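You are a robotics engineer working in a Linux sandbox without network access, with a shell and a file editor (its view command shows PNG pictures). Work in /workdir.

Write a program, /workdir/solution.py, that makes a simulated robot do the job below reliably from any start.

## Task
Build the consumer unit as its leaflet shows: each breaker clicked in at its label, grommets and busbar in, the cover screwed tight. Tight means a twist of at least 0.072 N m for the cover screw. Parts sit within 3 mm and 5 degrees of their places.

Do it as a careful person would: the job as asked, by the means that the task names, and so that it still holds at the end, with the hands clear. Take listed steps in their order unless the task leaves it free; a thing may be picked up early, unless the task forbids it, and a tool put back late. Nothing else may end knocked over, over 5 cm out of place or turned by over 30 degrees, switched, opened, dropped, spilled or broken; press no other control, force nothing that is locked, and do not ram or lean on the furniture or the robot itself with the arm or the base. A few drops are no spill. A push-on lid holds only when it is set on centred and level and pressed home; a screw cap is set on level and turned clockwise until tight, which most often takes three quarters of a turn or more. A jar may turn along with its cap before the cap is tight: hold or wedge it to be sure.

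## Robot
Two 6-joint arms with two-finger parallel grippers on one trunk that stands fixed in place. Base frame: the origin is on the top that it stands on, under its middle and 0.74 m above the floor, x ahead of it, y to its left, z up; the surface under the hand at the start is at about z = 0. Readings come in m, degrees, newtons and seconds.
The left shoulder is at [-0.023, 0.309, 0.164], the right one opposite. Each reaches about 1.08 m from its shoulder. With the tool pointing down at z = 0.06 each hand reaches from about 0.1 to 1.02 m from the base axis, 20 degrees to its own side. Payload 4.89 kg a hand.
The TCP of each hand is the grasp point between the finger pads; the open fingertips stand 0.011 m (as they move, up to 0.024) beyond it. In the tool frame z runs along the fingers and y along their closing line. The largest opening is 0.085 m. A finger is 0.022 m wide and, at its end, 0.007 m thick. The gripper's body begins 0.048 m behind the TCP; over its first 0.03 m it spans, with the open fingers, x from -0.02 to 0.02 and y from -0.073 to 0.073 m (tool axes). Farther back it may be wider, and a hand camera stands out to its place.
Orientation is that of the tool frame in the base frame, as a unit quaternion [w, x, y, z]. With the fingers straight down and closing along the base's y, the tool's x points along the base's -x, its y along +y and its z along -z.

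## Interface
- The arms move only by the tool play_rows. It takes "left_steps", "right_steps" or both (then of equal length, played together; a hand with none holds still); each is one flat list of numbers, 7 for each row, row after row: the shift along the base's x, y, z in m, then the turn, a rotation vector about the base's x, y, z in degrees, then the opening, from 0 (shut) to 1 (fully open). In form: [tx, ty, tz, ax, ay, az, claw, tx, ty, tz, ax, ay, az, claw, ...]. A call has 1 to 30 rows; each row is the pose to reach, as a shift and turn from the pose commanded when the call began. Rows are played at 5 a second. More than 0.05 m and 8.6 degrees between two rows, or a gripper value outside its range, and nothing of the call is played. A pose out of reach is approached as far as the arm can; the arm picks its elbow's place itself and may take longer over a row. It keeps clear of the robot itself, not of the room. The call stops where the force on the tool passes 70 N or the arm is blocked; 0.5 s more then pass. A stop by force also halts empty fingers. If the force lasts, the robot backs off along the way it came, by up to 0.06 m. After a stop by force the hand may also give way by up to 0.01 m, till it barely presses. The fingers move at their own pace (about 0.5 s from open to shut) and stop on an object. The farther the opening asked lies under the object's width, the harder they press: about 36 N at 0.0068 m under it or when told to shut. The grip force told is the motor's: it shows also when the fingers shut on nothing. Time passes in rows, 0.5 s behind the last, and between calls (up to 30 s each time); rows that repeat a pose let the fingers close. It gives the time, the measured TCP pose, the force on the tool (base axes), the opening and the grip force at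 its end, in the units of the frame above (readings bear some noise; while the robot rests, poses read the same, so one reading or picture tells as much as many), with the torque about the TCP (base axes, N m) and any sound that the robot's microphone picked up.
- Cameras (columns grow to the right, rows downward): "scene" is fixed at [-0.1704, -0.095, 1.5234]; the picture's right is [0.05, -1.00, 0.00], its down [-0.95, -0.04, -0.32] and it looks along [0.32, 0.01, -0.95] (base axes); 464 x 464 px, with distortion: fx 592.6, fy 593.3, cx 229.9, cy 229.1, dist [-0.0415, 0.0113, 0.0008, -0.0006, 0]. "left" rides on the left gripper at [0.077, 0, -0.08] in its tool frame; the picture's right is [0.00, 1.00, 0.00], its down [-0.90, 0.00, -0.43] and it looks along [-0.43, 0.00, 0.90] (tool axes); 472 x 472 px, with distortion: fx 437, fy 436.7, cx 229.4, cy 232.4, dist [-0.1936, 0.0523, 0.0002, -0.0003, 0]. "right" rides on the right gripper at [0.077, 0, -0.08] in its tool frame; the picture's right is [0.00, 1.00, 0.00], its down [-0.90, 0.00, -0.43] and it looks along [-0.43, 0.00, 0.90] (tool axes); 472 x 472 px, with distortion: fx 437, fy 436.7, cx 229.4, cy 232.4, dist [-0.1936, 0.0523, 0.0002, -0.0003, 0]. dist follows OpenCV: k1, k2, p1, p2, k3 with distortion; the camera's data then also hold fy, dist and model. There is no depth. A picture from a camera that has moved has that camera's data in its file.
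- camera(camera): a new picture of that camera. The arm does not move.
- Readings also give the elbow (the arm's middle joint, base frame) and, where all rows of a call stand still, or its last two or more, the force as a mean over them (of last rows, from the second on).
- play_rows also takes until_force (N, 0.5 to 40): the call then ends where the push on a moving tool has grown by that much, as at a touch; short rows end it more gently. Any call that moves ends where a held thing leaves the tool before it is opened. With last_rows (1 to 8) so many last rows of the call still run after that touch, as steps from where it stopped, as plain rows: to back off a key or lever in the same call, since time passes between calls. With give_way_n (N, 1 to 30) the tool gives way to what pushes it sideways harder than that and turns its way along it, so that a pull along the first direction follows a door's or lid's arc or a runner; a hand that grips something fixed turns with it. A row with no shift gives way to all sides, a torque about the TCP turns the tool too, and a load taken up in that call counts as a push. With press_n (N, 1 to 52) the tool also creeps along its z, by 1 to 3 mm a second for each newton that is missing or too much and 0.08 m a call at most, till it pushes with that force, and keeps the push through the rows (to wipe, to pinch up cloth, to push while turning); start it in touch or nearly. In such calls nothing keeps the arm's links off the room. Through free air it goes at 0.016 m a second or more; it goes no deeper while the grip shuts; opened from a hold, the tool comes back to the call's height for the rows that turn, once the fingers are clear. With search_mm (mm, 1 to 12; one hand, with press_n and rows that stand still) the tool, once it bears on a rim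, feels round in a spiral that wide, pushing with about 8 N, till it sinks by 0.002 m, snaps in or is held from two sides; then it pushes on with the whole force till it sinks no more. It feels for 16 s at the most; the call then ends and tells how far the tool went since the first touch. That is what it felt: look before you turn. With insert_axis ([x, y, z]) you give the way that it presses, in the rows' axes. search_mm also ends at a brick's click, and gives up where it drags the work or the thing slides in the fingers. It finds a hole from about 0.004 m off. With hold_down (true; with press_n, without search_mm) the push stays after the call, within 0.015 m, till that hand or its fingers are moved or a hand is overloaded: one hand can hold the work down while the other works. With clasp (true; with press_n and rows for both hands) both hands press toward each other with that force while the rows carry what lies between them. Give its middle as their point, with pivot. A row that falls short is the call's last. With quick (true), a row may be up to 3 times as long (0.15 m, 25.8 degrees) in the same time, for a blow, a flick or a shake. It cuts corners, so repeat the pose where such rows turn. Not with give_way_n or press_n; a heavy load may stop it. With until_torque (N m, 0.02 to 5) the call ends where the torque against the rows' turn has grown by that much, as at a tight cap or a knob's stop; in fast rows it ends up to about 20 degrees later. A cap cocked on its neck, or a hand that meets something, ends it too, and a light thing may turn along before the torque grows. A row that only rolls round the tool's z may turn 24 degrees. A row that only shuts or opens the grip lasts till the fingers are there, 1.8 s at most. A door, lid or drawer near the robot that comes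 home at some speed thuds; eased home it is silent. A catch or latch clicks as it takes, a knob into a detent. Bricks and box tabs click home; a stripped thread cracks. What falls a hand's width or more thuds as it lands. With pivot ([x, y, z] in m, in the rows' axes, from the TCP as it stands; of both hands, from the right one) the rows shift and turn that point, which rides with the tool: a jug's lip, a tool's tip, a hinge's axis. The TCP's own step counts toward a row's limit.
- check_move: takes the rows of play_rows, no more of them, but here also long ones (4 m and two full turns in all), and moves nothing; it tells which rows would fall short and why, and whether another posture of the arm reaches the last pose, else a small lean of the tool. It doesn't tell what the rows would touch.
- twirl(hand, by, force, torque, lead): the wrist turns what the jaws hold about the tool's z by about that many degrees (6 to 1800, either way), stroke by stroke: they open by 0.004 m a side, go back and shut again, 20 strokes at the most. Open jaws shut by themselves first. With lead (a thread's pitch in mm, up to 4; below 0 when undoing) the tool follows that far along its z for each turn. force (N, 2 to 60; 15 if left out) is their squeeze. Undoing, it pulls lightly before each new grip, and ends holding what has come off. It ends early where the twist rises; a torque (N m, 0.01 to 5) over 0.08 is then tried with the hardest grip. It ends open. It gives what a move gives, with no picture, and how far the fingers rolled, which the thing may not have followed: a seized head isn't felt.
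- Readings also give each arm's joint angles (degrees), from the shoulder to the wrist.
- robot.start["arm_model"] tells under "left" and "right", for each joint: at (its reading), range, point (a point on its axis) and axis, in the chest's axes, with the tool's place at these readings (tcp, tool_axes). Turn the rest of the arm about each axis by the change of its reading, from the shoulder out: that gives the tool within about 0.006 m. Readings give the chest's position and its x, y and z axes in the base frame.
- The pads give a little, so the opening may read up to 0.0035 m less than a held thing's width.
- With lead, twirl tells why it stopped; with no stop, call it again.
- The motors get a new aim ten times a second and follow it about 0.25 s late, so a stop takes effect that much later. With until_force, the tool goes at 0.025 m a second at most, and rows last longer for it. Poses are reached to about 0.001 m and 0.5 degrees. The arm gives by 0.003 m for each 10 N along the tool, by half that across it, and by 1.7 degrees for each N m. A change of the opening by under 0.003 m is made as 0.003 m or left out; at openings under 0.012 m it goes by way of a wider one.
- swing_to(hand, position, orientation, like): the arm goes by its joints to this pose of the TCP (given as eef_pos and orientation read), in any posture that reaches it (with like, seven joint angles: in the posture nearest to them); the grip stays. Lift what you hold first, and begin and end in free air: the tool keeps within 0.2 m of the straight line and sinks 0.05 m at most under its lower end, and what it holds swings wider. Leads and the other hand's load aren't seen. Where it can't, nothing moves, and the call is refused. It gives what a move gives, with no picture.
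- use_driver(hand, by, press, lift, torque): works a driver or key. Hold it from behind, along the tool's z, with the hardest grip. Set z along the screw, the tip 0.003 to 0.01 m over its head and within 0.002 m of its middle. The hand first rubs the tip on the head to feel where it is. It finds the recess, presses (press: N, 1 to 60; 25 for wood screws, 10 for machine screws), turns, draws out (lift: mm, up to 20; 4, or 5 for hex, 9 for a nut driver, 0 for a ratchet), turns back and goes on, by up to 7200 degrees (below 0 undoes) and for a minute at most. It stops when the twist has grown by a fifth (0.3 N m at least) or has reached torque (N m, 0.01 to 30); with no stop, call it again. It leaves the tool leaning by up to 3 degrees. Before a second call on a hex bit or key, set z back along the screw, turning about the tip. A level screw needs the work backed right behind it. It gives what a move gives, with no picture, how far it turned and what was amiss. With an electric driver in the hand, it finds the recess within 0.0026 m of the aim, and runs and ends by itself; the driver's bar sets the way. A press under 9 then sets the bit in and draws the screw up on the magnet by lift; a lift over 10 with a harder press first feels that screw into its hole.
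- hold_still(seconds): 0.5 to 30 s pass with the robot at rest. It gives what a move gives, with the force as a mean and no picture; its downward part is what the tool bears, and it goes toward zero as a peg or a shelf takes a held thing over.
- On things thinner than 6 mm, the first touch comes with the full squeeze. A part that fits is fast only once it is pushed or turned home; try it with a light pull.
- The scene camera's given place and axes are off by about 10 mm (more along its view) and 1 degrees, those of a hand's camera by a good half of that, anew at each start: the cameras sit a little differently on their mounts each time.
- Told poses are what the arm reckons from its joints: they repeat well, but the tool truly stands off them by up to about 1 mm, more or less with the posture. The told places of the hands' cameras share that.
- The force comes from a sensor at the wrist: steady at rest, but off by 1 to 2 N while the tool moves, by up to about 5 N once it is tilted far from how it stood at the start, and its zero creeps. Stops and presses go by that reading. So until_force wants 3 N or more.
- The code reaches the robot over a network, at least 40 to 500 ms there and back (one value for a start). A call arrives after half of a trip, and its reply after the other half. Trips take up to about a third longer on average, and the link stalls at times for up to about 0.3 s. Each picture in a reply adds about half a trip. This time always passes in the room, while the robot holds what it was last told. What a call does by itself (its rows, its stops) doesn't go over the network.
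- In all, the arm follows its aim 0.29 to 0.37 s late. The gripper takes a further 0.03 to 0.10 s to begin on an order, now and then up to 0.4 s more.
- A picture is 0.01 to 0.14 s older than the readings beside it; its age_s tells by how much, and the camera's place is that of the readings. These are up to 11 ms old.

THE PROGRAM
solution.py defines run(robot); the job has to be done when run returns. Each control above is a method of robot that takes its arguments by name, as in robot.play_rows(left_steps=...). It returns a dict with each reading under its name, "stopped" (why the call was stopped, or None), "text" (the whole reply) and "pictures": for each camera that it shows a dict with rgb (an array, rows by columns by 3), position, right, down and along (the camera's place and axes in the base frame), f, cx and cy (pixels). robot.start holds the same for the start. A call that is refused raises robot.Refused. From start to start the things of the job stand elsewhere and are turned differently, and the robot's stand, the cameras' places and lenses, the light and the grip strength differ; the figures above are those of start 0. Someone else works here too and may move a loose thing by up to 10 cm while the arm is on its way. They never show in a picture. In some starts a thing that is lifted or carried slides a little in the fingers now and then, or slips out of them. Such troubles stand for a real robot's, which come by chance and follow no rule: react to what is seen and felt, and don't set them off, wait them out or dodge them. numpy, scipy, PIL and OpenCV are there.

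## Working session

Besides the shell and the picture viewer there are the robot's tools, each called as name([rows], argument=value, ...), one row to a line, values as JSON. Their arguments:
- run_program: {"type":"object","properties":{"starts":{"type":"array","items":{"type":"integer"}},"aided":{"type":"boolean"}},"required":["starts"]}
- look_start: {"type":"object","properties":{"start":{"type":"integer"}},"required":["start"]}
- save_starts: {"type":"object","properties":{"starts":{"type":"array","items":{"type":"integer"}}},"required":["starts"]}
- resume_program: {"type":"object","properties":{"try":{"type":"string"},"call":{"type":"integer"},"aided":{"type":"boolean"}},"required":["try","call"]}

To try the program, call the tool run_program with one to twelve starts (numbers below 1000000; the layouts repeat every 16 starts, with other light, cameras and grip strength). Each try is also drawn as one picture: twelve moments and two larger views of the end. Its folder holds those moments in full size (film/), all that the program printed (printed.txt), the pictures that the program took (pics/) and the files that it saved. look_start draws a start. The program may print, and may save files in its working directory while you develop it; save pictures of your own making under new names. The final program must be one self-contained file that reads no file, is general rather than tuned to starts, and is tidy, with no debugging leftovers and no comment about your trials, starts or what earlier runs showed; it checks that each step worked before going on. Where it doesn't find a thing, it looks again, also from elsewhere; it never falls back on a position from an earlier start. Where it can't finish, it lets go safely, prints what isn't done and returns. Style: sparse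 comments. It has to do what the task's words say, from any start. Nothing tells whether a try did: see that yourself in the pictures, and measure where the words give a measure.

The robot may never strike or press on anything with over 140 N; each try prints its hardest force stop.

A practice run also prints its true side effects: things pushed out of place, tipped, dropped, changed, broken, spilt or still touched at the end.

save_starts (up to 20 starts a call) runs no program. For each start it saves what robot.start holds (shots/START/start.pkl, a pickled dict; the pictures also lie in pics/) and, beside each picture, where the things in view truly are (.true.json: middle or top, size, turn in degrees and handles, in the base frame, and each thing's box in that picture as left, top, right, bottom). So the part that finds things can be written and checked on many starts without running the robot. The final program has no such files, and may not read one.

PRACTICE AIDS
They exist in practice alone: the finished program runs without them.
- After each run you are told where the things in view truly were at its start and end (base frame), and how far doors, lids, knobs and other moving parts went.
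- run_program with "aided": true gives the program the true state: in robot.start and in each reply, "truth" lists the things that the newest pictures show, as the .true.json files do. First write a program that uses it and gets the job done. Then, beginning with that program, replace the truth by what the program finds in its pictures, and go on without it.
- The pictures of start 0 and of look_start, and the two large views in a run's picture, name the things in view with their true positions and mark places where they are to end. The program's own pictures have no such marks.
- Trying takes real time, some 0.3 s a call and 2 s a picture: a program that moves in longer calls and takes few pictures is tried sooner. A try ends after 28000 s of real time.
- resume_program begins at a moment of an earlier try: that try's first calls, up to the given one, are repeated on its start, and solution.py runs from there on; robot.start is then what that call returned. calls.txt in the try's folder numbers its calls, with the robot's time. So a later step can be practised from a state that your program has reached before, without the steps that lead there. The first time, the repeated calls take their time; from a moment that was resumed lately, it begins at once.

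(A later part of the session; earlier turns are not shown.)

run_program(starts=[153,154,155,156,157,158,159,160])

```text
start 153: the program ran to its end; ended at 1279 s after 467 calls; force stops 0; side effects: none; picture: runs/058_start153/film.png
truly, at the start (base frame, m): comb busbar middle [0.182, -0.067, 0.005], turned 8.0 degrees; cable grommet middle [0.073, 0.223, 0.015], turned -156.0 degrees; cable grommet middle [0.128, 0.14, 0.015], turned -91.0 degrees; cable grommet middle [0.175, 0.071, 0.015], turned -124.0 degrees; consumer unit cover middle [0.378, 0.325, 0.013], turned -85.0 degrees; main switch middle [0.295, -0.41, 0.018], turned 44.0 degrees; earth leakage breaker middle [0.158, -0.141, 0.018], turned -133.0 degrees; oven breaker middle [0.144, -0.228, 0.041], turned -75.0 degrees; hob breaker middle [0.299, -0.155, 0.041], turned -84.0 degrees; socket breaker middle [0.348, -0.307, 0.041], turned -100.0 degrees; fan breaker middle [0.267, -0.227, 0.041], turned -111.0 degrees; lighting breaker middle [0.387, -0.253, 0.041], turned -68.0 degrees; blanking piece middle [0.189, -0.3, 0.036], turned -96.0 degrees; electric cross screwdriver middle [0.508, -0.229, 0.159], turned -71.0 degrees; way bar (green end pushed in: it drives in; red: o middle [0.503, -0.231, 0.108], slid to 0.005 (shut -0.005, open 0.005); consumer unit leaflet middle [0.602, 0.105, 0.133], turned -88.0 degrees
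truly, at the end (base frame, m): cable grommet middle [0.429, -0.025, 0.067], turned -90.0 degrees; cable grommet middle [0.429, 0.035, 0.067], turned -90.0 degrees; cable grommet middle [0.429, 0.095, 0.067], turned 90.0 degrees; consumer unit cover middle [0.355, 0.035, 0.09], turned -90.0 degrees; main switch middle [0.355, 0.107, 0.058], turned -90.0 degrees; earth leakage breaker middle [0.355, 0.071, 0.058], turned -90.0 degrees; oven breaker middle [0.355, 0.044, 0.058], turned -90.0 degrees; hob breaker middle [0.355, 0.026, 0.058], turned -90.0 degrees; socket breaker middle [0.355, 0.008, 0.058], turned -90.0 degrees; fan breaker middle [0.355, -0.01, 0.058], turned -90.0 degrees; lighting breaker middle [0.355, -0.028, 0.058], turned -90.0 degrees; blanking piece middle [0.355, -0.046, 0.053], turned 90.0 degrees; cover screw middle [0.355, -0.069, 0.081], turned 179.0 degrees; cover screw middle [0.355, 0.139, 0.081], turned -36.0 degrees
truly, parts that move: way bar (green end pushed in: it drives in; red: o slides from -5 (shut) to 5 (open) mm: 5 at the start, 5 to 5 on the way, 5 at the end; electric cross screwdriver shaft turns from 0 (shut) to 360 (open) degrees: 0 at the start, 0 to 0 on the way, 0 at the end
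The consumer unit is built.

start 154: the program ran to its end; ended at 1371 s after 514 calls; force stops 0; side effects: none; picture: runs/058_start154/film.png
truly, at the start (base frame, m): comb busbar middle [0.16, -0.05, 0.014], turned 83.0 degrees; cable grommet middle [0.12, 0.23, 0.015], turned 90.0 degrees; cable grommet middle [0.11, 0.147, 0.015], turned 113.0 degrees; cable grommet middle [0.247, 0.092, 0.015], turned -47.0 degrees; consumer unit cover middle [0.341, 0.286, 0.013], turned -90.0 degrees; main switch middle [0.09, -0.161, 0.018], turned -116.0 degrees; earth leakage breaker middle [0.252, -0.164, 0.041], turned -163.0 degrees; hob breaker middle [0.387, -0.206, 0.041], turned -110.0 degrees; socket breaker middle [0.396, -0.415, 0.041], turned -59.0 degrees; fan breaker middle [0.342, -0.299, 0.041], turned -92.0 degrees; lighting breaker middle [0.266, -0.253, 0.041], turned -101.0 degrees; blanking piece middle [0.266, -0.397, 0.036], turned -78.0 degrees; electric cross screwdriver middle [0.482, -0.29, 0.159], turned -84.0 degrees; consumer unit leaflet middle [0.561, 0.027, 0.133], turned -89.0 degrees; way bar (green end pushed in: it drives in; red: o middle [0.478, -0.291, 0.108], slid to 0.005 (shut -0.005, open 0.005); electric cross screwdriver shaft middle [0.483, -0.29, 0.055], turned to 0.0 degrees (shut 0.0, open 360.0)
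truly, at the end (base frame, m): consumer unit cover middle [0.355, -0.015, 0.09], turned -90.0 degrees; main switch middle [0.355, 0.057, 0.058], turned -90.0 degrees; earth leakage breaker middle [0.355, 0.021, 0.058], turned -90.0 degrees; oven breaker middle [0.355, -0.006, 0.058], turned -90.0 degrees; hob breaker middle [0.355, -0.024, 0.058], turned -90.0 degrees; socket breaker middle [0.355, -0.042, 0.058], turned -90.0 degrees; fan breaker middle [0.355, -0.06, 0.058], turned -90.0 degrees; lighting breaker middle [0.355, -0.078, 0.058], turned -90.0 degrees; blanking piece middle [0.355, -0.096, 0.053], turned 90.0 degrees; cover screw middle [0.355, -0.119, 0.081], turned 141.0 degrees
truly, parts that move: way bar (green end pushed in: it drives in; red: o slides from -5 (shut) to 5 (open) mm: 5 at the start, 5 to 5 on the way, 5 at the end; electric cross screwdriver shaft turns from 0 (shut) to 360 (open) degrees: 0 at the start, -6311.5 to 0 on the way, -6311.5 at the end
The consumer unit is built.

start 155: the program ran to its end; ended at 1372 s after 518 calls; force stops 0; side effects: none; picture: runs/058_start155/film.png
truly, at the start (base frame, m): comb busbar middle [0.094, -0.014, 0.014], turned -74.0 degrees; cable grommet middle [0.047, 0.107, 0.015], turned 104.0 degrees; cable grommet middle [0.147, 0.28, 0.015], turned 123.0 degrees; cable grommet middle [0.147, 0.209, 0.015], turned -80.0 degrees; consumer unit cover middle [0.362, 0.267, 0.013], turned -96.0 degrees; main switch middle [0.482, -0.426, 0.018], turned 27.0 degrees; earth leakage breaker middle [0.142, -0.157, 0.018], turned 19.0 degrees; oven breaker middle [0.306, -0.311, 0.041], turned -82.0 degrees; hob breaker middle [0.361, -0.208, 0.041], turned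 -70.0 degrees; socket breaker middle [0.328, -0.422, 0.041], turned -95.0 degrees; fan breaker middle [0.186, -0.273, 0.041], turned -108.0 degrees; lighting breaker middle [0.392, -0.271, 0.041], turned -89.0 degrees; blanking piece middle [0.186, -0.333, 0.036], turned -109.0 degrees; consumer unit leaflet middle [0.61, 0.075, 0.133], turned -93.0 degrees; electric cross screwdriver middle [0.491, -0.283, 0.159], turned -101.0 degrees; tool block middle [0.492, -0.283, 0.035], turned -101.0 degrees
truly, at the end (base frame, m): cable grommet middle [0.429, 0.045, 0.067], turned 90.0 degrees; cable grommet middle [0.429, -0.015, 0.067], turned 90.0 degrees; cable grommet middle [0.429, -0.074, 0.067], turned -90.0 degrees; consumer unit cover middle [0.355, -0.015, 0.09], turned -90.0 degrees; main switch middle [0.355, 0.057, 0.058], turned -90.0 degrees; earth leakage breaker middle [0.355, 0.021, 0.058], turned -90.0 degrees; oven breaker middle [0.355, -0.006, 0.058], turned -90.0 degrees; hob breaker middle [0.355, -0.024, 0.058], turned -90.0 degrees; socket breaker middle [0.355, -0.042, 0.058], turned -90.0 degrees; fan breaker middle [0.355, -0.06, 0.058], turned -90.0 degrees; lighting breaker middle [0.355, -0.078, 0.058], turned -90.0 degrees; blanking piece middle [0.355, -0.096, 0.053], turned 90.0 degrees; cover screw middle [0.355, 0.089, 0.081], turned 140.0 degrees
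truly, parts that move: way bar (green end pushed in: it drives in; red: o slides from -5 (shut) to 5 (open) mm: 5 at the start, 5 to 5 on the way, 5 at the end; electric cross screwdriver shaft turns from 0 (shut) to 360 (open) degrees: 0 at the start, 0 to 0 on the way, 0 at the end
The consumer unit is built.

start 156: the program ran to its end; ended at 1197 s after 438 calls; force stops 0; side effects: none; picture: runs/058_start156/film.png
truly, at the start (base frame, m): comb busbar middle [0.129, -0.042, 0.014], turned -33.0 degrees; cable grommet middle [0.097, 0.177, 0.015], turned -2.0 degrees; cable grommet middle [0.175, 0.155, 0.015], turned -164.0 degrees; cable grommet middle [0.101, 0.025, 0.015], turned -148.0 degrees; consumer unit cover middle [0.373, 0.295, 0.013], turned -108.0 degrees; main switch middle [0.359, -0.318, 0.041], turned -87.0 degrees; earth leakage breaker middle [0.15, -0.212, 0.018], turned 172.0 degrees; oven breaker middle [0.183, -0.326, 0.041], turned -97.0 degrees; hob breaker middle [0.369, -0.203, 0.041], turned -87.0 degrees; socket breaker middle [0.355, -0.419, 0.041], turned -91.0 degrees; fan breaker middle [0.253, -0.274, 0.041], turned -96.0 degrees; lighting breaker middle [0.422, -0.264, 0.041], turned -89.0 degrees; blanking piece middle [0.336, -0.382, 0.036], turned -89.0 degrees; consumer unit leaflet middle [0.603, 0.121, 0.133], turned -91.0 degrees; electric cross screwdriver middle [0.523, -0.306, 0.159], turned -94.0 degrees; way bar (green end pushed in: it drives in; red: o middle [0.519, -0.305, 0.108], slid to 0.005 (shut -0.005, open 0.005)
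truly, at the end (base frame, m): consumer unit cover middle [0.355, -0.015, 0.09], turned -90.0 degrees; main switch middle [0.355, 0.057, 0.058], turned -90.0 degrees; earth leakage breaker middle [0.355, 0.021, 0.058], turned -90.0 degrees; oven breaker middle [0.355, -0.006, 0.058], turned -90.0 degrees; hob breaker middle [0.355, -0.024, 0.058], turned -90.0 degrees; socket breaker middle [0.355, -0.042, 0.058], turned -90.0 degrees; fan breaker middle [0.355, -0.06, 0.058], turned -90.0 degrees; lighting breaker middle [0.355, -0.078, 0.058], turned -90.0 degrees; blanking piece middle [0.355, -0.096, 0.053], turned -90.0 degrees; cover screw middle [0.355, -0.119, 0.081], turned 147.0 degrees
truly, parts that move: way bar (green end pushed in: it drives in; red: o slides from -5 (shut) to 5 (open) mm: 5 at the start, 5 to 5 on the way, 5 at the end; electric cross screwdriver shaft turns from 0 (shut) to 360 (open) degrees: 0 at the start, 0 to 0 on the way, 0 at the end
The consumer unit is built.

start 157: the program ran to its end; ended at 1493 s after 520 calls; force stops 0; side effects: none; picture: runs/058_start157/film.png
truly, at the start (base frame, m): comb busbar middle [0.21, -0.021, 0.021], turned -90.0 degrees; cable grommet middle [0.052, 0.154, 0.015], turned -49.0 degrees; cable grommet middle [0.292, 0.17, 0.015], turned 26.0 degrees; cable grommet middle [0.21, 0.1, 0.023], turned -90.0 degrees; consumer unit cover middle [0.415, 0.359, 0.013], turned 7.0 degrees; main switch middle [0.283, -0.449, 0.018], turned -133.0 degrees; earth leakage breaker middle [0.151, -0.184, 0.018], turned -108.0 degrees; oven breaker middle [0.228, -0.316, 0.041], turned -82.0 degrees; hob breaker middle [0.257, -0.184, 0.041], turned -102.0 degrees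; socket breaker middle [0.353, -0.312, 0.041], turned -103.0 degrees; fan breaker middle [0.258, -0.228, 0.041], turned -89.0 degrees; lighting breaker middle [0.359, -0.204, 0.041], turned -96.0 degrees; electric cross screwdriver middle [0.49, -0.275, 0.159], turned -123.0 degrees; way bar (green end pushed in: it drives in; red: o middle [0.486, -0.273, 0.108], slid to 0.005 (shut -0.005, open 0.005); consumer unit leaflet middle [0.614, 0.015, 0.133], turned -90.0 degrees; electric cross screwdriver shaft middle [0.491, -0.276, 0.055], turned to 0.0 degrees (shut 0.0, open 360.0)
truly, at the end (base frame, m): cable grommet middle [0.429, 0.045, 0.067], turned -90.0 degrees; cable grommet middle [0.429, -0.015, 0.067], turned 90.0 degrees; cable grommet middle [0.429, -0.075, 0.067], turned -90.0 degrees; consumer unit cover middle [0.355, -0.015, 0.09], turned -90.0 degrees; main switch middle [0.355, 0.057, 0.058], turned -90.0 degrees; earth leakage breaker middle [0.355, 0.021, 0.058], turned -90.0 degrees; oven breaker middle [0.355, -0.006, 0.058], turned -90.0 degrees; hob breaker middle [0.355, -0.024, 0.058], turned -89.0 degrees; socket breaker middle [0.355, -0.042, 0.058], turned -90.0 degrees; fan breaker middle [0.355, -0.06, 0.058], turned -90.0 degrees; lighting breaker middle [0.355, -0.078, 0.058], turned -90.0 degrees; blanking piece middle [0.355, -0.096, 0.053], turned 90.0 degrees; cover screw middle [0.355, 0.089, 0.081], turned 19.0 degrees
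truly, parts that move: way bar (green end pushed in: it drives in; red: o slides from -5 (shut) to 5 (open) mm: 5 at the start, 5 to 5 on the way, 5 at the end; electric cross screwdriver shaft turns from 0 (shut) to 360 (open) degrees: 0 at the start, 0 to 0 on the way, 0 at the end
The consumer unit is built.

start 158: the program ran to its end; ended at 1457 s after 509 calls; force stops 0; side effects: none; picture: runs/058_start158/film.png
truly, at the start (base frame, m): comb busbar middle [0.125, -0.204, 0.014], turned 132.0 degrees; cable grommet middle [0.118, -0.012, 0.015], turned -158.0 degrees; cable grommet middle [0.176, -0.111, 0.015], turned -113.0 degrees; cable grommet middle [0.06, -0.169, 0.015], turned -105.0 degrees; consumer unit cover middle [0.378, 0.077, 0.013], turned 113.0 degrees; main switch middle [0.414, -0.521, 0.041], turned -89.0 degrees; earth leakage breaker middle [0.216, -0.383, 0.018], turned 176.0 degrees; oven breaker middle [0.203, -0.524, 0.041], turned -82.0 degrees; hob breaker middle [0.438, -0.411, 0.041], turned -84.0 degrees; socket breaker middle [0.388, -0.582, 0.041], turned -112.0 degrees; fan breaker middle [0.221, -0.465, 0.041], turned -93.0 degrees; lighting breaker middle [0.362, -0.46, 0.041], turned -96.0 degrees; blanking piece middle [0.246, -0.582, 0.036], turned -92.0 degrees; cover screw middle [0.093, 0.116, 0.003], turned 71.0 degrees; cover screw middle [0.054, 0.085, 0.004], turned 177.0 degrees; consumer unit leaflet middle [0.612, -0.16, 0.133], turned -89.0 degrees
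truly, at the end (base frame, m): comb busbar middle [0.321, -0.233, 0.068], turned -90.0 degrees; main switch middle [0.355, -0.143, 0.058], turned -90.0 degrees; earth leakage breaker middle [0.355, -0.179, 0.058], turned -90.0 degrees; oven breaker middle [0.355, -0.206, 0.058], turned -90.0 degrees; hob breaker middle [0.355, -0.224, 0.058], turned -90.0 degrees; socket breaker middle [0.355, -0.242, 0.058], turned -90.0 degrees; fan breaker middle [0.355, -0.26, 0.058], turned -90.0 degrees; lighting breaker middle [0.355, -0.278, 0.058], turned -90.0 degrees; blanking piece middle [0.355, -0.296, 0.053], turned 90.0 degrees
truly, parts that move: way bar (green end pushed in: it drives in; red: o slides from -5 (shut) to 5 (open) mm: 5 at the start, 5 to 5 on the way, 5 at the end
The consumer unit is built.

start 159: the program ran to its end; ended at 1399 s after 494 calls; force stops 0; side effects: none; picture: runs/058_start159/film.png
truly, at the start (base frame, m): comb busbar middle [0.187, -0.122, 0.014], turned -179.0 degrees; cable grommet middle [0.077, 0.11, 0.015], turned 39.0 degrees; cable grommet middle [0.131, 0.148, 0.015], turned 77.0 degrees; cable grommet middle [0.111, 0.058, 0.015], turned -94.0 degrees; consumer unit cover middle [0.355, 0.27, 0.013], turned -90.0 degrees; main switch middle [0.359, -0.322, 0.041], turned -94.0 degrees; earth leakage breaker middle [0.031, -0.141, 0.018], turned -66.0 degrees; oven breaker middle [0.143, -0.272, 0.041], turned -69.0 degrees; hob breaker middle [0.495, -0.175, 0.041], turned -89.0 degrees; socket breaker middle [0.255, -0.414, 0.041], turned -81.0 degrees; fan breaker middle [0.269, -0.196, 0.041], turned -106.0 degrees; lighting breaker middle [0.381, -0.22, 0.041], turned -94.0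 degrees; blanking piece middle [0.213, -0.36, 0.036], turned -81.0 degrees; consumer unit leaflet middle [0.564, 0.064, 0.133], turned -91.0 degrees; electric cross screwdriver middle [0.517, -0.307, 0.159], turned -112.0 degrees; way bar (green end pushed in: it drives in; red: o middle [0.513, -0.305, 0.108], slid to 0.005 (shut -0.005, open 0.005)
truly, at the end (base frame, m): cable grommet middle [0.429, 0.045, 0.067], turned 90.0 degrees; cable grommet middle [0.429, -0.075, 0.067], turned 90.0 degrees; cable grommet middle [0.429, -0.015, 0.067], turned -90.0 degrees; consumer unit cover middle [0.355, -0.015, 0.09], turned -90.0 degrees; main switch middle [0.355, 0.057, 0.058], turned -90.0 degrees; earth leakage breaker middle [0.355, 0.021, 0.058], turned -90.0 degrees; oven breaker middle [0.355, -0.006, 0.058], turned -90.0 degrees; hob breaker middle [0.355, -0.024, 0.058], turned -90.0 degrees; socket breaker middle [0.355, -0.042, 0.058], turned -90.0 degrees; fan breaker middle [0.355, -0.06, 0.058], turned -90.0 degrees; lighting breaker middle [0.355, -0.078, 0.058], turned -90.0 degrees; blanking piece middle [0.355, -0.096, 0.053], turned 90.0 degrees; cover screw middle [0.355, -0.119, 0.081], turned 131.0 degrees; cover screw middle [0.355, 0.089, 0.081], turned -42.0 degrees
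truly, parts that move: way bar (green end pushed in: it drives in; red: o slides from -5 (shut) to 5 (open) mm: 5 at the start, 5 to 5 on the way, 5 at the end; electric cross screwdriver shaft turns from 0 (shut) to 360 (open) degrees: 0 at the start, 0 to 0 on the way, 0 at the end
The consumer unit is built.

start 160: the program ran to its end; ended at 1321 s after 485 calls; force stops 0; side effects: none; picture: runs/058_start160/film.png
truly, at the start (base frame, m): comb busbar middle [0.121, 0.03, 0.014], turned 97.0 degrees; cable grommet middle [0.248, 0.208, 0.015], turned -46.0 degrees; cable grommet middle [0.084, 0.134, 0.015], turned -62.0 degrees; cable grommet middle [0.175, 0.102, 0.015], turned 36.0 degrees; consumer unit cover middle [0.376, 0.268, 0.013], turned -92.0 degrees; main switch middle [0.485, -0.407, 0.018], turned 166.0 degrees; earth leakage breaker middle [0.183, -0.152, 0.018], turned 86.0 degrees; oven breaker middle [0.184, -0.325, 0.041], turned -94.0 degrees; hob breaker middle [0.436, -0.18, 0.041], turned -83.0 degrees; socket breaker middle [0.371, -0.32, 0.041], turned -82.0 degrees; fan breaker middle [0.188, -0.236, 0.041], turned -96.0 degrees; lighting breaker middle [0.303, -0.24, 0.041], turned -104.0 degrees; blanking piece middle [0.235, -0.376, 0.036], turned -106.0 degrees; electric cross screwdriver middle [0.492, -0.271, 0.159], turned -72.0 degrees; way bar (green end pushed in: it drives in; red: o middle [0.488, -0.273, 0.108], slid to 0.005 (shut -0.005, open 0.005); consumer unit leaflet middle [0.6, 0.086, 0.133], turned -86.0 degrees
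truly, at the end (base frame, m): consumer unit cover middle [0.355, -0.015, 0.09], turned -90.0 degrees; main switch middle [0.355, 0.057, 0.058], turned -90.0 degrees; earth leakage breaker middle [0.355, 0.021, 0.058], turned -90.0 degrees; oven breaker middle [0.355, -0.006, 0.058], turned -90.0 degrees; hob breaker middle [0.355, -0.024, 0.058], turned -90.0 degrees; socket breaker middle [0.355, -0.042, 0.058], turned -90.0 degrees; fan breaker middle [0.355, -0.06, 0.058], turned -90.0 degrees; lighting breaker middle [0.355, -0.078, 0.058], turned -90.0 degrees; blanking piece middle [0.355, -0.096, 0.053], turned 90.0 degrees; cover screw middle [0.355, -0.119, 0.081], turned 156.0 degrees
truly, parts that move: way bar (green end pushed in: it drives in; red: o slides from -5 (shut) to 5 (open) mm: 5 at the start, 5 to 5 on the way, 5 at the end; electric cross screwdriver shaft turns from 0 (shut) to 360 (open) degrees: 0 at the start, 0 to 0 on the way, 0 at the end
The consumer unit is built.
```

View /workdir/runs/058_start158/film.png

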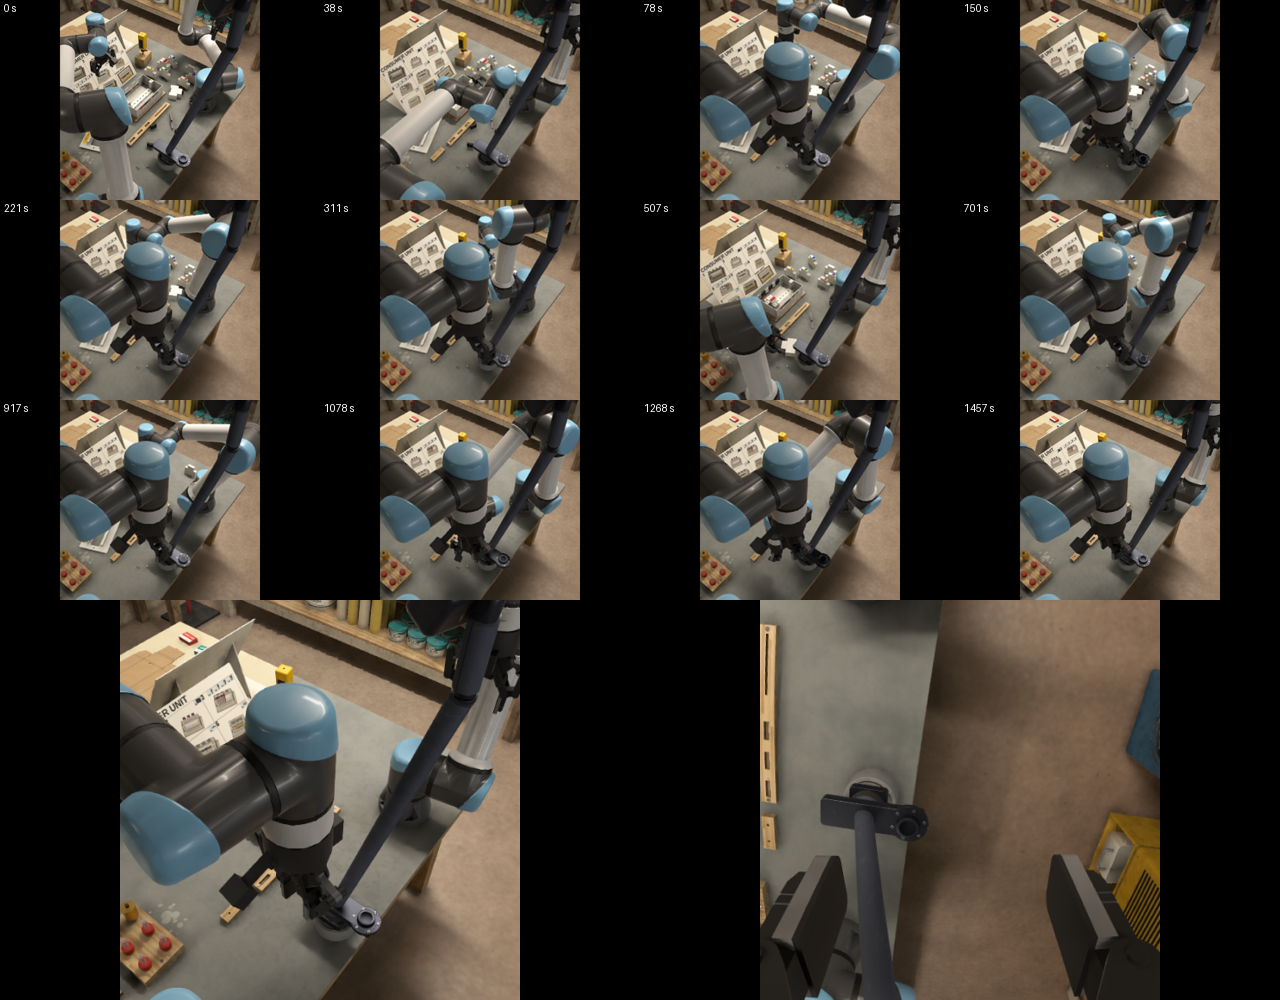

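```bash
cd /workdir; ls runs/058_start158 runs/058_start158/film; cat runs/058_start158/printed.txt; tail -30 runs/058_start158/calls.txt | cut -c1-250
```

```text
runs/058_start158:
calls.txt
film
film.png
pics
printed.txt
solution.py

runs/058_start158/film:
00_0s.png
01_38s.png
02_78s.png
03_150s.png
04_221s.png
05_311s.png
06_507s.png
07_701s.png
08_917s.png
09_1078s.png
10_1268s.png
11_1457s.png
The consumer unit is built.
480 1331.6 s camera
481 1333.5 s play_rows
482 1339.0 s play_rows
483 1341.6 s play_rows
484 1341.8 s camera
485 1344.5 s play_rows
486 1348.2 s play_rows
487 1351.0 s play_rows
488 1351.3 s camera
489 1353.6 s play_rows
490 1382.0 s use_driver
491 1383.6 s play_rows
492 1385.8 s play_rows
493 1388.3 s play_rows
494 1388.6 s camera
495 1391.3 s play_rows
496 1395.4 s play_rows
497 1398.3 s play_rows
498 1398.6 s camera
499 1401.4 s play_rows
500 1430.1 s use_driver
501 1431.8 s play_rows
502 1434.0 s play_rows
503 1437.6 s play_rows
504 1437.8 s camera
505 1443.6 s play_rows
506 1445.3 s play_rows
507 1449.6 s play_rows
508 1455.6 s play_rows
509 1457.1 s play_rows
```

```bash
cd /workdir; cat > /tmp/last.py <<'E'
import sys,glob,cv2,numpy as np
run=sys.argv[1]; n=int(sys.argv[2]) if sys.argv[2:] else 2
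rows=[]
for d in sorted(glob.glob(f'/workdir/runs/{run}_start*')):
    ps=sorted(glob.glob(d+'/pics/*.png'))[-n:]
    ims=[cv2.resize(cv2.imread(p),(400,400)) for p in ps]
    for im,p in zip(ims,ps): cv2.putText(im,d[-3:]+' '+p.split('/')[-1],(5,20),0,0.6,(0,255,255),2)
    rows+=ims
while len(rows)%4: rows.append(np.zeros((400,400,3),np.uint8))
cv2.imwrite('/workdir/v/a.png',np.vstack([np.hstack(rows[i:i+4]) for i in range(0,len(rows),4)]))
E
python3 /tmp/last.py 058 2; sed -n '/def tighten/,/def clear_hands/p' src/j_work.py
```

```text
    def tighten(self):
        loose = self.bench.named("screw")

        def finish(driver, move):
            while loose:
                self.drive(driver, move, loose[0])
                loose.pop(0)
            self.return_driver(driver, move)

        self.persist(self.bench.named("driver")[0], [shift(z=LID_Z + 0.015)], finish)

    def clear_hands(self):
```

View /workdir/v/a.png

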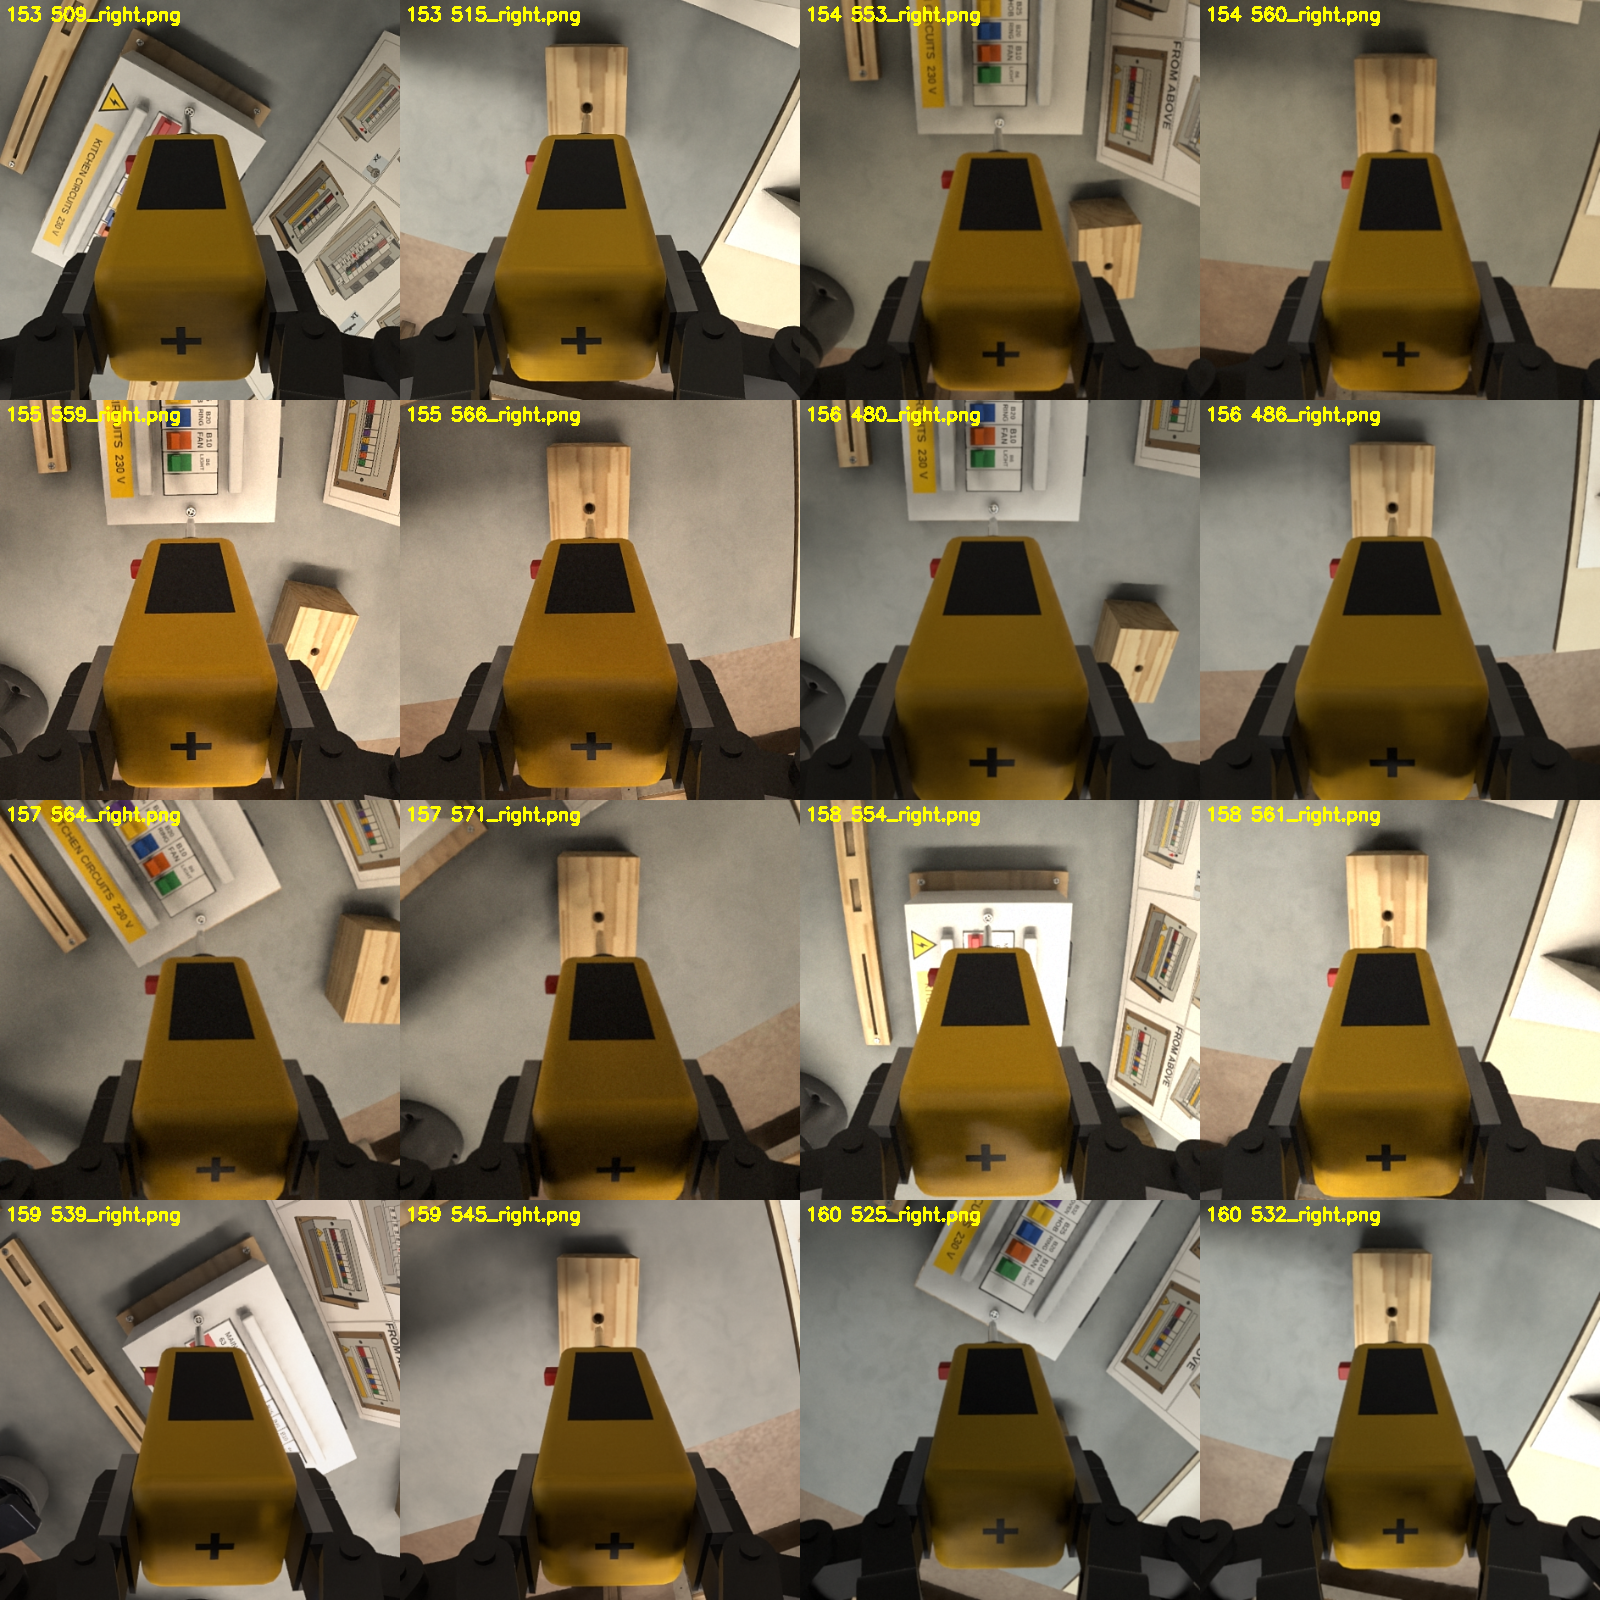

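```bash
cd /workdir; cat src/j_work.py
```

```text
# ---------------------------------------------------------------- taking and placing

FIRM, SLIPPED = spread((0.6, 1.5, 0.3), (0.4, 1.5, 0.6)), spread((4, 1.5, 4), (0.5, 8, 0.6))
FIXED = spread((2, 2, 0.8), (0.25, 0.25, 0.4))
TRIES = 20
SCREW_LENGTH, STANDING, PAD_GIVE, TIGHT_NM = 0.014, 0.005, 0.0014, 0.1


class Fitting:
    """How a part goes in: the points that it passes and the height at which it is caught, from its place; the push."""

    def __init__(self, way, caught, force, clicks=False):
        self.way, self.caught, self.force, self.clicks = np.array(way) * MM, caught * MM, force, clicks


class Work:
    def __init__(self, bench):
        self.bench = bench

    def locate(self, part, arm, close):
        """Fits the part to a new picture; tells whether it was about where it was thought to be."""
        views, others = [arm.look()], self.bench.besides(part)
        if part.shape is SCREW:
            T, score = match_screw([part.T], lattice(5.5, 0.2), views, others)
            seen, T = score > max(0.58, loose_screw(part.middle, views, others, 5)[1] - 0.14), T if close else part.T
            hidden = views[0].sees(carry(part.T, SCREW.points), others).mean() < 0.5
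        else:
            T, score, count = fit_part(part, part.T, views, others, 4, sigma=NEARBY, reaches=WIDE, slack=0)
            seen, hidden = score > (0.35 if is_at(T, part.T) else 0.41 if close else 0.48), count < 20
        note("locate", part.name, score, (T - part.T)[:3, 3] / MM, apart(T, part.T)[1], "hidden" if hidden else "")
        if hidden:
            return True
        if not seen:
            raise Astray(f"the {part.name} has moved")
        (far, angle), part.T = apart(T, part.T), T
        return far < 0.01 and angle < 15 and (close or self.identify(part, views))

    def identify(self, part, views):
        """Tells whether an upright breaker is the one it was taken for; else it changes places with that one."""
        alike = [t for t in self.bench.things if isinstance(t, Part) and t.kind is part.kind and not t.done]
        costs = np.array(misfits(alike, part.T, views, self.bench.besides(part)))
        if part.T[2, 2] < 0.95 or costs.min() > costs[alike.index(part)] - 0.1:
            return True
        other = alike[costs.argmin()]
        note("SWAP", part.name, other.name, costs)
        part.T, other.T = other.T, part.T
        return False

    def take(self, part, move):
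        arm, grip, screw = move.arm, move.grip, part.shape is SCREW
        arm.opening = grip.opening
        arm.travel(arm.chain.ik(approach(part.T @ grip.T)))
        arm.way_out = arm.T
        for close, back in enumerate((0.016, 0.002) if screw else (0, 0)):
            if not self.locate(part, arm, close):
                return False
            tool = part.T @ grip.T
            if back == 0 and (np.array(apart(arm.T, tool)) < [0.002, 2]).all():
                break
            if apart(arm.T, tool)[0] > 0.07:
                arm.straight(tool @ shift(z=-0.06))
            if arm.touch(tool @ shift(z=-back), 6, 0.002 if screw and close else 0.005):
                raise Astray(f"something is in the way of the {part.name}")
        if screw:
            arm.settle(shift(z=0.003) @ tool)
            with contextlib.suppress(Stalled):
                arm.touch(shift(z=-0.004) @ tool, 3, 0.001)
        note("down", (arm.T - tool)[:3, 3] / MM, apart(arm.T, tool)[1])
        off = inv(shift(z=screw * ((tool - arm.T)[2, 3] - PAD_GIVE)) @ arm.T) @ tool
        held = pose(off[:3, 3] * [1, 0, 1], from_rotvec(rotvec(off[:3, :3]) * Y)) @ inv(grip.T)  # the jaws centre it
        arm.grip(0)
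        note("gap", arm.gap, grip.width)
        if arm.gap < EMPTY or (move.final and abs(arm.gap - grip.width) > 0.003):
            arm.grip(grip.opening)
            raise Astray(f"the fingers missed the {part.name}")
        arm.load, arm.hold, arm.way_out = Thing(part.name, part.shape, held), arm.gap, hoist(part.shape, part.T, arm.T)
        self.bench.things = self.bench.besides(part)
        return True

    def check_hold(self, arm, view):
        """Corrects the load's place in the hand."""
        def fitted(T, sigma):
            return fit(arm.load.shape, T, [view], sigma, arm.T[:3, :3], WIDE[1:], pivot=arm.T[:3, 3], slack=0)[:2]

        T, score = fitted(arm.held, FIRM)
        slips = [(0, 0, 0)] + [(x, z, a) for x in (-5, 0, 5) for z in (0, 5) for a in (-10, 0, 10) if score < 0.55]
        slid = [fitted(arm.T @ pose((x * MM, 0, z * MM), ry(a)) @ arm.load.T, SLIPPED) for x, z, a in slips]
        note("   firm", score, "slid", max(s for _, s in slid))
        T, score = max([(T, score)] + slid, key=lambda f: f[1] - (f[0] is not T) * (0.035 + 8 * apart(f[0], arm.held)[0]))
        held = inv(arm.T) @ T
        note("in hand", score, (held - arm.load.T)[:3, 3] / MM, np.degrees(rotvec(held[:3, :3] @ arm.load.T[:3, :3].T)))
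        if score < 0.4:
            raise Trouble(f"can't see how the {arm.load.name} is held")
        arm.load.T = held

    def box_from(self, arm, view):
        """The box's pose as this arm has it in its present posture; once the cover is on, that shows it."""
        shown = next((t for t in self.bench.named("cover") if t.done), self.bench.box)
        place = inv(self.bench.box.T) @ shown.T
        others = self.bench.besides(shown) + ([Thing("load", arm.load.shape, arm.held)] if arm.load else [])
        T, score, count = fit(shown.shape, arm.box @ place, [view], FIXED, reaches=WIDE, others=others, slack=0)
        note("box", score, count, (inv(arm.box @ place) @ T)[:3, 3] / MM)
        return T @ inv(place) if score > 0.5 and count > 30 else arm.box

    def let_go(self, part, move):
        arm = move.arm
        part.T, arm.load = arm.held, None
        self.bench.things.append(part)
        arm.grip(move.grip.opening)
        arm.way_out = approach(arm.T)
        arm.straight(arm.way_out)

    def carry_to(self, part, move, T):
        arm = move.arm
        arm.travel(arm.chain.ik(hoist(part.shape, T, T @ move.grip.T)))
        arm.way_out = arm.T

    def set_down(self, part, move):
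        arm, sure = move.arm, False
        self.carry_to(part, move, move.target)
        if part.shape is not SCREW:
            with contextlib.suppress(Trouble):
                self.check_hold(arm, arm.look())
                sure = move.grip in part.kind.grips
        tool = move.target @ inv(arm.load.T)
        if self.held_badly(part, move, move.target):
            tool, sure = move.target @ move.grip.T, False
        if not arm.touch(shift(z=0.012) @ tool):
            arm.touch(shift(z=-0.04) @ tool, 3, 0.001)
        elif sure or part.shape is SCREW:
            self.bench.unseen.append(Thing("unseen", tube(30, arm.held[2, 3] / MM), pose(move.target[:3, 3] * [1, 1, 0])))
            raise Trouble("the place on the table isn't free")
        note("set", (arm.T - tool)[:3, 3] / MM)
        self.let_go(part, move)
        part.T = move.target
        if not sure:
            self.bench.search(part)

    def held_badly(self, part, move, T):
        """Whether the part has slid so far in the fingers that they can't leave it at T."""
        arm, grip = move.arm, move.grip
        far, angle = apart(arm.load.T, inv(grip.T))
        as_held = Grip(inv(arm.load.T), grip.width, grip.opening, 0, True)
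        return (far > 0.004 or angle > 5) and Planner(self.bench, part).cost(arm, as_held, T, SQUEEZE) == np.inf

    def aim(self, part, move):
        """Looks at the load and the box; gives the box's pose as this arm has it."""
        view = move.arm.look()
        self.check_hold(move.arm, view)
        if self.held_badly(part, move, self.bench.box.T @ move.target):
            raise Trouble(f"the {part.name} has slid in the fingers")
        return self.box_from(move.arm, view)

    def push_home(self, arm, tool, fitting, more=0):
        """Presses the load in; tells whether the hand got to its pose tool and the load holds there."""
        arm.press(fitting.force + more)
        note("press", (arm.T - tool)[:3, 3] / MM, arm.force, arm.heard)
        if (arm.T - tool)[2, 3] > (0.006 if arm.load.shape is GROMMET else 0.0025):
            return False
        return not fitting.clicks or "snap" in arm.heard or arm.touch(shift(z=0.003) @ arm.T, 3, 0.0005)

    def seat(self, part, move, fitting):
        arm = move.arm
        arm.heard = ""
        if is_at(arm.held, arm.box @ move.target) and self.push_home(arm, arm.box @ move.target @ inv(arm.load.T), fitting):
            self.let_go(part, move)
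            part.T, part.done = self.bench.box.T @ move.target, True
            return
        self.carry_to(part, move, arm.box @ shift(fitting.way[0, 0]) @ move.target)
        for attempt in range(4):
            box, arm.heard = self.aim(part, move), ""
            tool = box @ move.target @ inv(arm.load.T)

            def at(point):
                return pose(box[:3, :3] @ point) @ tool

            def height():
                return (arm.T - tool)[2, 3]

            if not any(arm.touch(at(point)) for point in fitting.way):
                arm.touch(at(-0.004 * Z), 5, 0.002)
            note("touch", (arm.T - tool)[:3, 3] / MM, arm.force)
            limit = fitting.way[-1, 2]
            while fitting.caught < height() < limit:
                limit = height() - 0.01
                arm.press(9, search_mm=2 + attempt)
                note("search", (arm.T - tool)[:3, 3] / MM, arm.force)
                if 0.003 < height() < fitting.caught:
                    arm.touch(shift(z=-0.004 - height()) @ arm.T, 8, 0.002)
                    note("on", (arm.T - tool)[:3, 3] / MM, arm.force)
            if height() < fitting.caught and self.push_home(arm, tool, fitting, 2 * attempt):
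                self.let_go(part, move)
                return self.confirm(part, move)
            arm.straight(arm.way_out)
        raise Trouble(f"the {part.name} won't go in")

    def confirm(self, part, move):
        """Sees that the part has stayed in its place."""
        arm, bench = move.arm, self.bench
        part.T = bench.box.T @ move.target
        for attempt in range(3):
            view = arm.look_at(part.middle, 0.2 + 0.05 * attempt, angles((20, 35))) if attempt else arm.look()
            if view is None:
                continue
            goal, others = self.box_from(arm, view) @ move.target, bench.besides(part)
            T, score, count = fit(part.shape, goal, [view], spread((2, 2, 2), (2, 2, 2)), others=others, slack=0)
            far, angle = apart(T, goal)
            note("seated", score, count, (inv(goal) @ T)[:3, 3] / MM, angle)
            if score > 0.52 and count > 20 and part.shape is GROMMET and (T - goal)[2, 3] > 0.0016:
                raise Proud("the grommet won't go all the way in")
            if score > 0.52 and count > 20 and far < 0.003 and angle < 4:
                part.done = True
                return
        raise Astray(f"the {part.name} isn't in its place")

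    def stand_in_hole(self, screw, move):
        """Feels for the hole with the screw's tip, each time where it is likeliest."""
        arm, offsets = move.arm, lattice(4, 0.2)

        def probe(offset):
            arm.settle(pose(offset + 0.004 * Z) @ on_lid)
            arm.touch(pose(offset - 0.011 * Z) @ on_lid, 3, 0.001)
            note("probe", offset[:2] / MM, (arm.T - on_lid)[:3, 3] / MM)
            return (arm.T - on_lid)[:3, 3]

        def back_off():
            arm.straight(shift(z=(on_lid - arm.T)[2, 3] + 0.008) @ arm.T, 0.004)

        self.carry_to(screw, move, arm.box @ move.target)
        for _ in range(2):
            for _ in range(2):
                on_lid = shift(z=SCREW_LENGTH - STANDING) @ self.box_from(arm, arm.look()) @ move.target @ inv(arm.load.T)
                arm.touch(shift(z=0.01) @ on_lid @ shift(y=0.005))
            if not arm.touch(shift(z=-0.007) @ on_lid @ shift(y=0.005), 3, 0.001):
                raise Trouble("the screw's tip doesn't meet the cover")
            note("level", (arm.T - on_lid)[2, 3] / MM, "toward", arm.T[:2, 2])
            on_lid[2, 3] = arm.T[2, 3]
            belief = np.exp(-0.5 * (offsets ** 2).sum(1) / 0.0011 ** 2)
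            for _ in range(10):
                back_off()
                reached = probe(offsets[ndimage.gaussian_filter(belief.reshape(41, 41), 2.5).argmax()])
                if reached[2] < -0.0045:
                    self.let_go(screw, move)
                    screw.T, screw.done = self.bench.box.T @ move.target, True
                    return
                miss = np.linalg.norm((offsets - reached)[:, :2], axis=1)
                in_thread, in_lid = (1 / (1 + np.exp((miss - radius) / 0.00015)) for radius in (0.0006, 0.0014))
                belief *= 0.04 + (in_lid - in_thread if reached[2] < -0.0012 else 1 - in_lid)
            back_off()
        raise Trouble("the screw doesn't find its hole")

    def plan(self, part, places, failed):
        """The next move: of this part, or else of a neighbour that is in its way."""
        bench = self.bench
        for margins in (USUAL, SQUEEZE):
            if move := Planner(bench, part).next_move(places, margins, failed):
                return part, move
        loose = [t for t in bench.besides(part) if isinstance(t, Part) and t.kind.grips and not t.done and t.name != "driver"]
        for neighbour in sorted(loose, key=lambda t: np.linalg.norm(t.middle - part.middle))[:4]:
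            planner = Planner(bench, neighbour)
            if Planner(bench, part, [neighbour]).next_move(places, USUAL):
                bench.unseen.append(Thing("unseen", tube(110, 1), pose(part.middle * [1, 1, 0])))
                move = planner.to_table(planner.rests()[0], planner.starts(USUAL))
                bench.unseen.pop()
                if move:
                    return neighbour, move
        planner = Planner(bench, part)
        if move := part.shape is not SCREW and planner.rescue(failed) or planner.next_move(places, BOLD, failed):
            return part, move
        raise Trouble(f"no hand can get at the {part.name}")

    def recover(self, part, move, trouble):
        """Gets the hand clear and empty, and finds out where the part is."""
        arm, origin = move.arm, part.T
        for _ in range(4):
            try:
                if arm.load and arm.gap < EMPTY:
                    part.T, arm.load = arm.held, None
                elif arm.load and arm.gap < arm.hold - 0.005:
                    arm.hold, arm.load.T = arm.gap, shift(z=0.03) @ arm.load.T
                if not arm.withdraw() and arm.load:
                    trouble = Astray(f"the {part.name} is stuck")
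                    self.let_go(part, move)
                if arm.load:
                    self.put_away(part, move)
                    return
                break
            except Trouble as again:
                note("again", again)
                trouble = again
        if arm.load:
            raise trouble
        if isinstance(trouble, Astray):
            self.bench.search(part, origin)

    def put_away(self, part, move):
        if part.name == "driver":
            return self.return_driver(part, move)
        planner = Planner(self.bench, part)
        for rest in planner.rests():
            if down := planner.to_table(rest, [(0, move.arm, move.grip)]):
                return self.set_down(part, down)
        raise Trouble(f"there is no place for the {part.name}")

    def persist(self, part, places, finish):
        """Brings the part to one of the places, by way of the table if need be, and has finish do the rest."""
        failed, proud, last = [], 0, f"the {part.name} can't be gripped as needed"
        for arm in self.bench.arms:
            arm.stalls.clear()
        for _ in range(TRIES):
            thing, move = self.plan(part, places, failed)
            note("plan", thing.name, move.arm.name, move.final, move.cost, downward(move.grip, thing.T))
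            failed.append((move.arm, move.grip))
            try:
                if not self.take(thing, move):
                    failed.pop()
                    continue
                failed.clear()
                if move.final:
                    return finish(part, move)
                self.set_down(thing, move)
            except Trouble as trouble:
                note("TROUBLE", trouble)
                last, middle = str(trouble), thing.middle
                self.bench.shunned += [] if move.final else [carry(move.target, thing.shape.centre)]
                self.recover(thing, move, trouble)
                if np.linalg.norm(thing.middle - middle) > 0.005:
                    failed.clear()
                proud += isinstance(trouble, Proud)
                if proud == 2:
                    part.T, part.felt, proud = part.T @ part.kind.twin, True, 0
        raise Trouble(last)

    def install(self, part, places, fitting=None):
        """Puts the part in whichever of the places is free and handiest."""
        taken = [inv(self.bench.box.T) @ t.T for t in self.bench.named(part.name) if t.done]
        free = [place for place in places if all(apart(place, T)[0] > MM for T in taken)]
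        self.persist(part, free, functools.partial(self.seat, fitting=fitting) if fitting else self.stand_in_hole)

    def gauge(self, driver, move):
        """Finds how far the bit stands out of the hand by setting it on the cover, beside the screw."""
        arm = move.arm
        on_lid = self.aim(driver, move) @ shift(0, 0.015, LID_Z - move.target[2, 3]) @ move.target @ inv(arm.load.T)
        if not (arm.touch(shift(z=0.01) @ on_lid) or arm.touch(shift(z=-0.01) @ on_lid, 3, 0.001)):
            raise Trouble("the driver's bit doesn't meet the cover")
        note("gauge", (arm.T - on_lid)[:3, 3] / MM, arm.force)
        arm.load.T = shift(z=(arm.T - on_lid)[2, 3] + PAD_GIVE) @ arm.load.T
        arm.straight(arm.way_out)

    def drive(self, driver, move, screw):
        arm, head = move.arm, inv(self.bench.box.T) @ screw.T
        place = pose(head[:3, 3] + 0.01 * Z)
        ends = Planner(self.bench, driver).endings([place], [(arm, move.grip)])
        if not ends:
            raise Trouble("the driver can't be brought to the screw")
        end = min(ends, key=lambda m: m.cost + apart(arm.held, arm.box @ m.target)[1] / 200)
        self.carry_to(driver, end, arm.box @ end.target)
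        self.gauge(driver, end)
        for dx, dy in ((0, 0), (0, 0), (2, 0), (-2, 0), (0, 2), (0, -2)):
            tool = shift(dx * MM, dy * MM) @ self.aim(driver, end) @ end.target @ inv(arm.load.T)
            arm.touch(tool)
            arm.heard = ""
            reply = arm.call("use_driver", hand=arm.name, by=5400, press=10, lift=4, torque=TIGHT_NM)
            sunk = (tool - arm.T)[2, 3]
            note("drive", reply["stopped"], arm.heard, (arm.T - tool)[:3, 3] / MM)
            arm.straight(shift(z=0.012) @ arm.T, 0.005)
            arm.straight(arm.way_out)
            if "twist" in str(reply["stopped"]) and sunk > 0.0133:
                return
        raise Trouble("a screw won't go tight")

    def return_driver(self, driver, move):
        arm = move.arm
        self.carry_to(driver, move, driver.T)
        for attempt in range(3):
            self.check_hold(arm, arm.look())
            tool = driver.T @ inv(arm.load.T)
            arm.touch(shift(z=-0.004) @ tool)
            note("home", (arm.T - tool)[:3, 3] / MM)
            if (arm.T - tool)[2, 3] > 0.05:
                arm.press(6, search_mm=3 + attempt)
                arm.touch(shift(z=(tool - arm.T)[2, 3] - 0.004) @ arm.T)
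                note("home", (arm.T - tool)[:3, 3] / MM)
            if (arm.T - tool)[2, 3] < 0.006:
                return self.let_go(driver, move)
            arm.straight(arm.way_out)
        raise Trouble("the driver won't go into its block")

    def tighten(self):
        loose = self.bench.named("screw")

        def finish(driver, move):
            while loose:
                self.drive(driver, move, loose[0])
                loose.pop(0)
            self.return_driver(driver, move)

        self.persist(self.bench.named("driver")[0], [shift(z=LID_Z + 0.015)], finish)

    def clear_hands(self):
        for arm in self.bench.arms:
            with contextlib.suppress(Trouble):
                if arm.load:
                    arm.touch(shift(z=-arm.held[2, 3] - 0.005) @ arm.T)
                    arm.load = None
                    arm.grip(min(arm.gap + 0.016, FULL_GAP))
                    arm.way_out = approach(arm.T)
                if not arm.parked:
                    arm.travel(PARKED)
```

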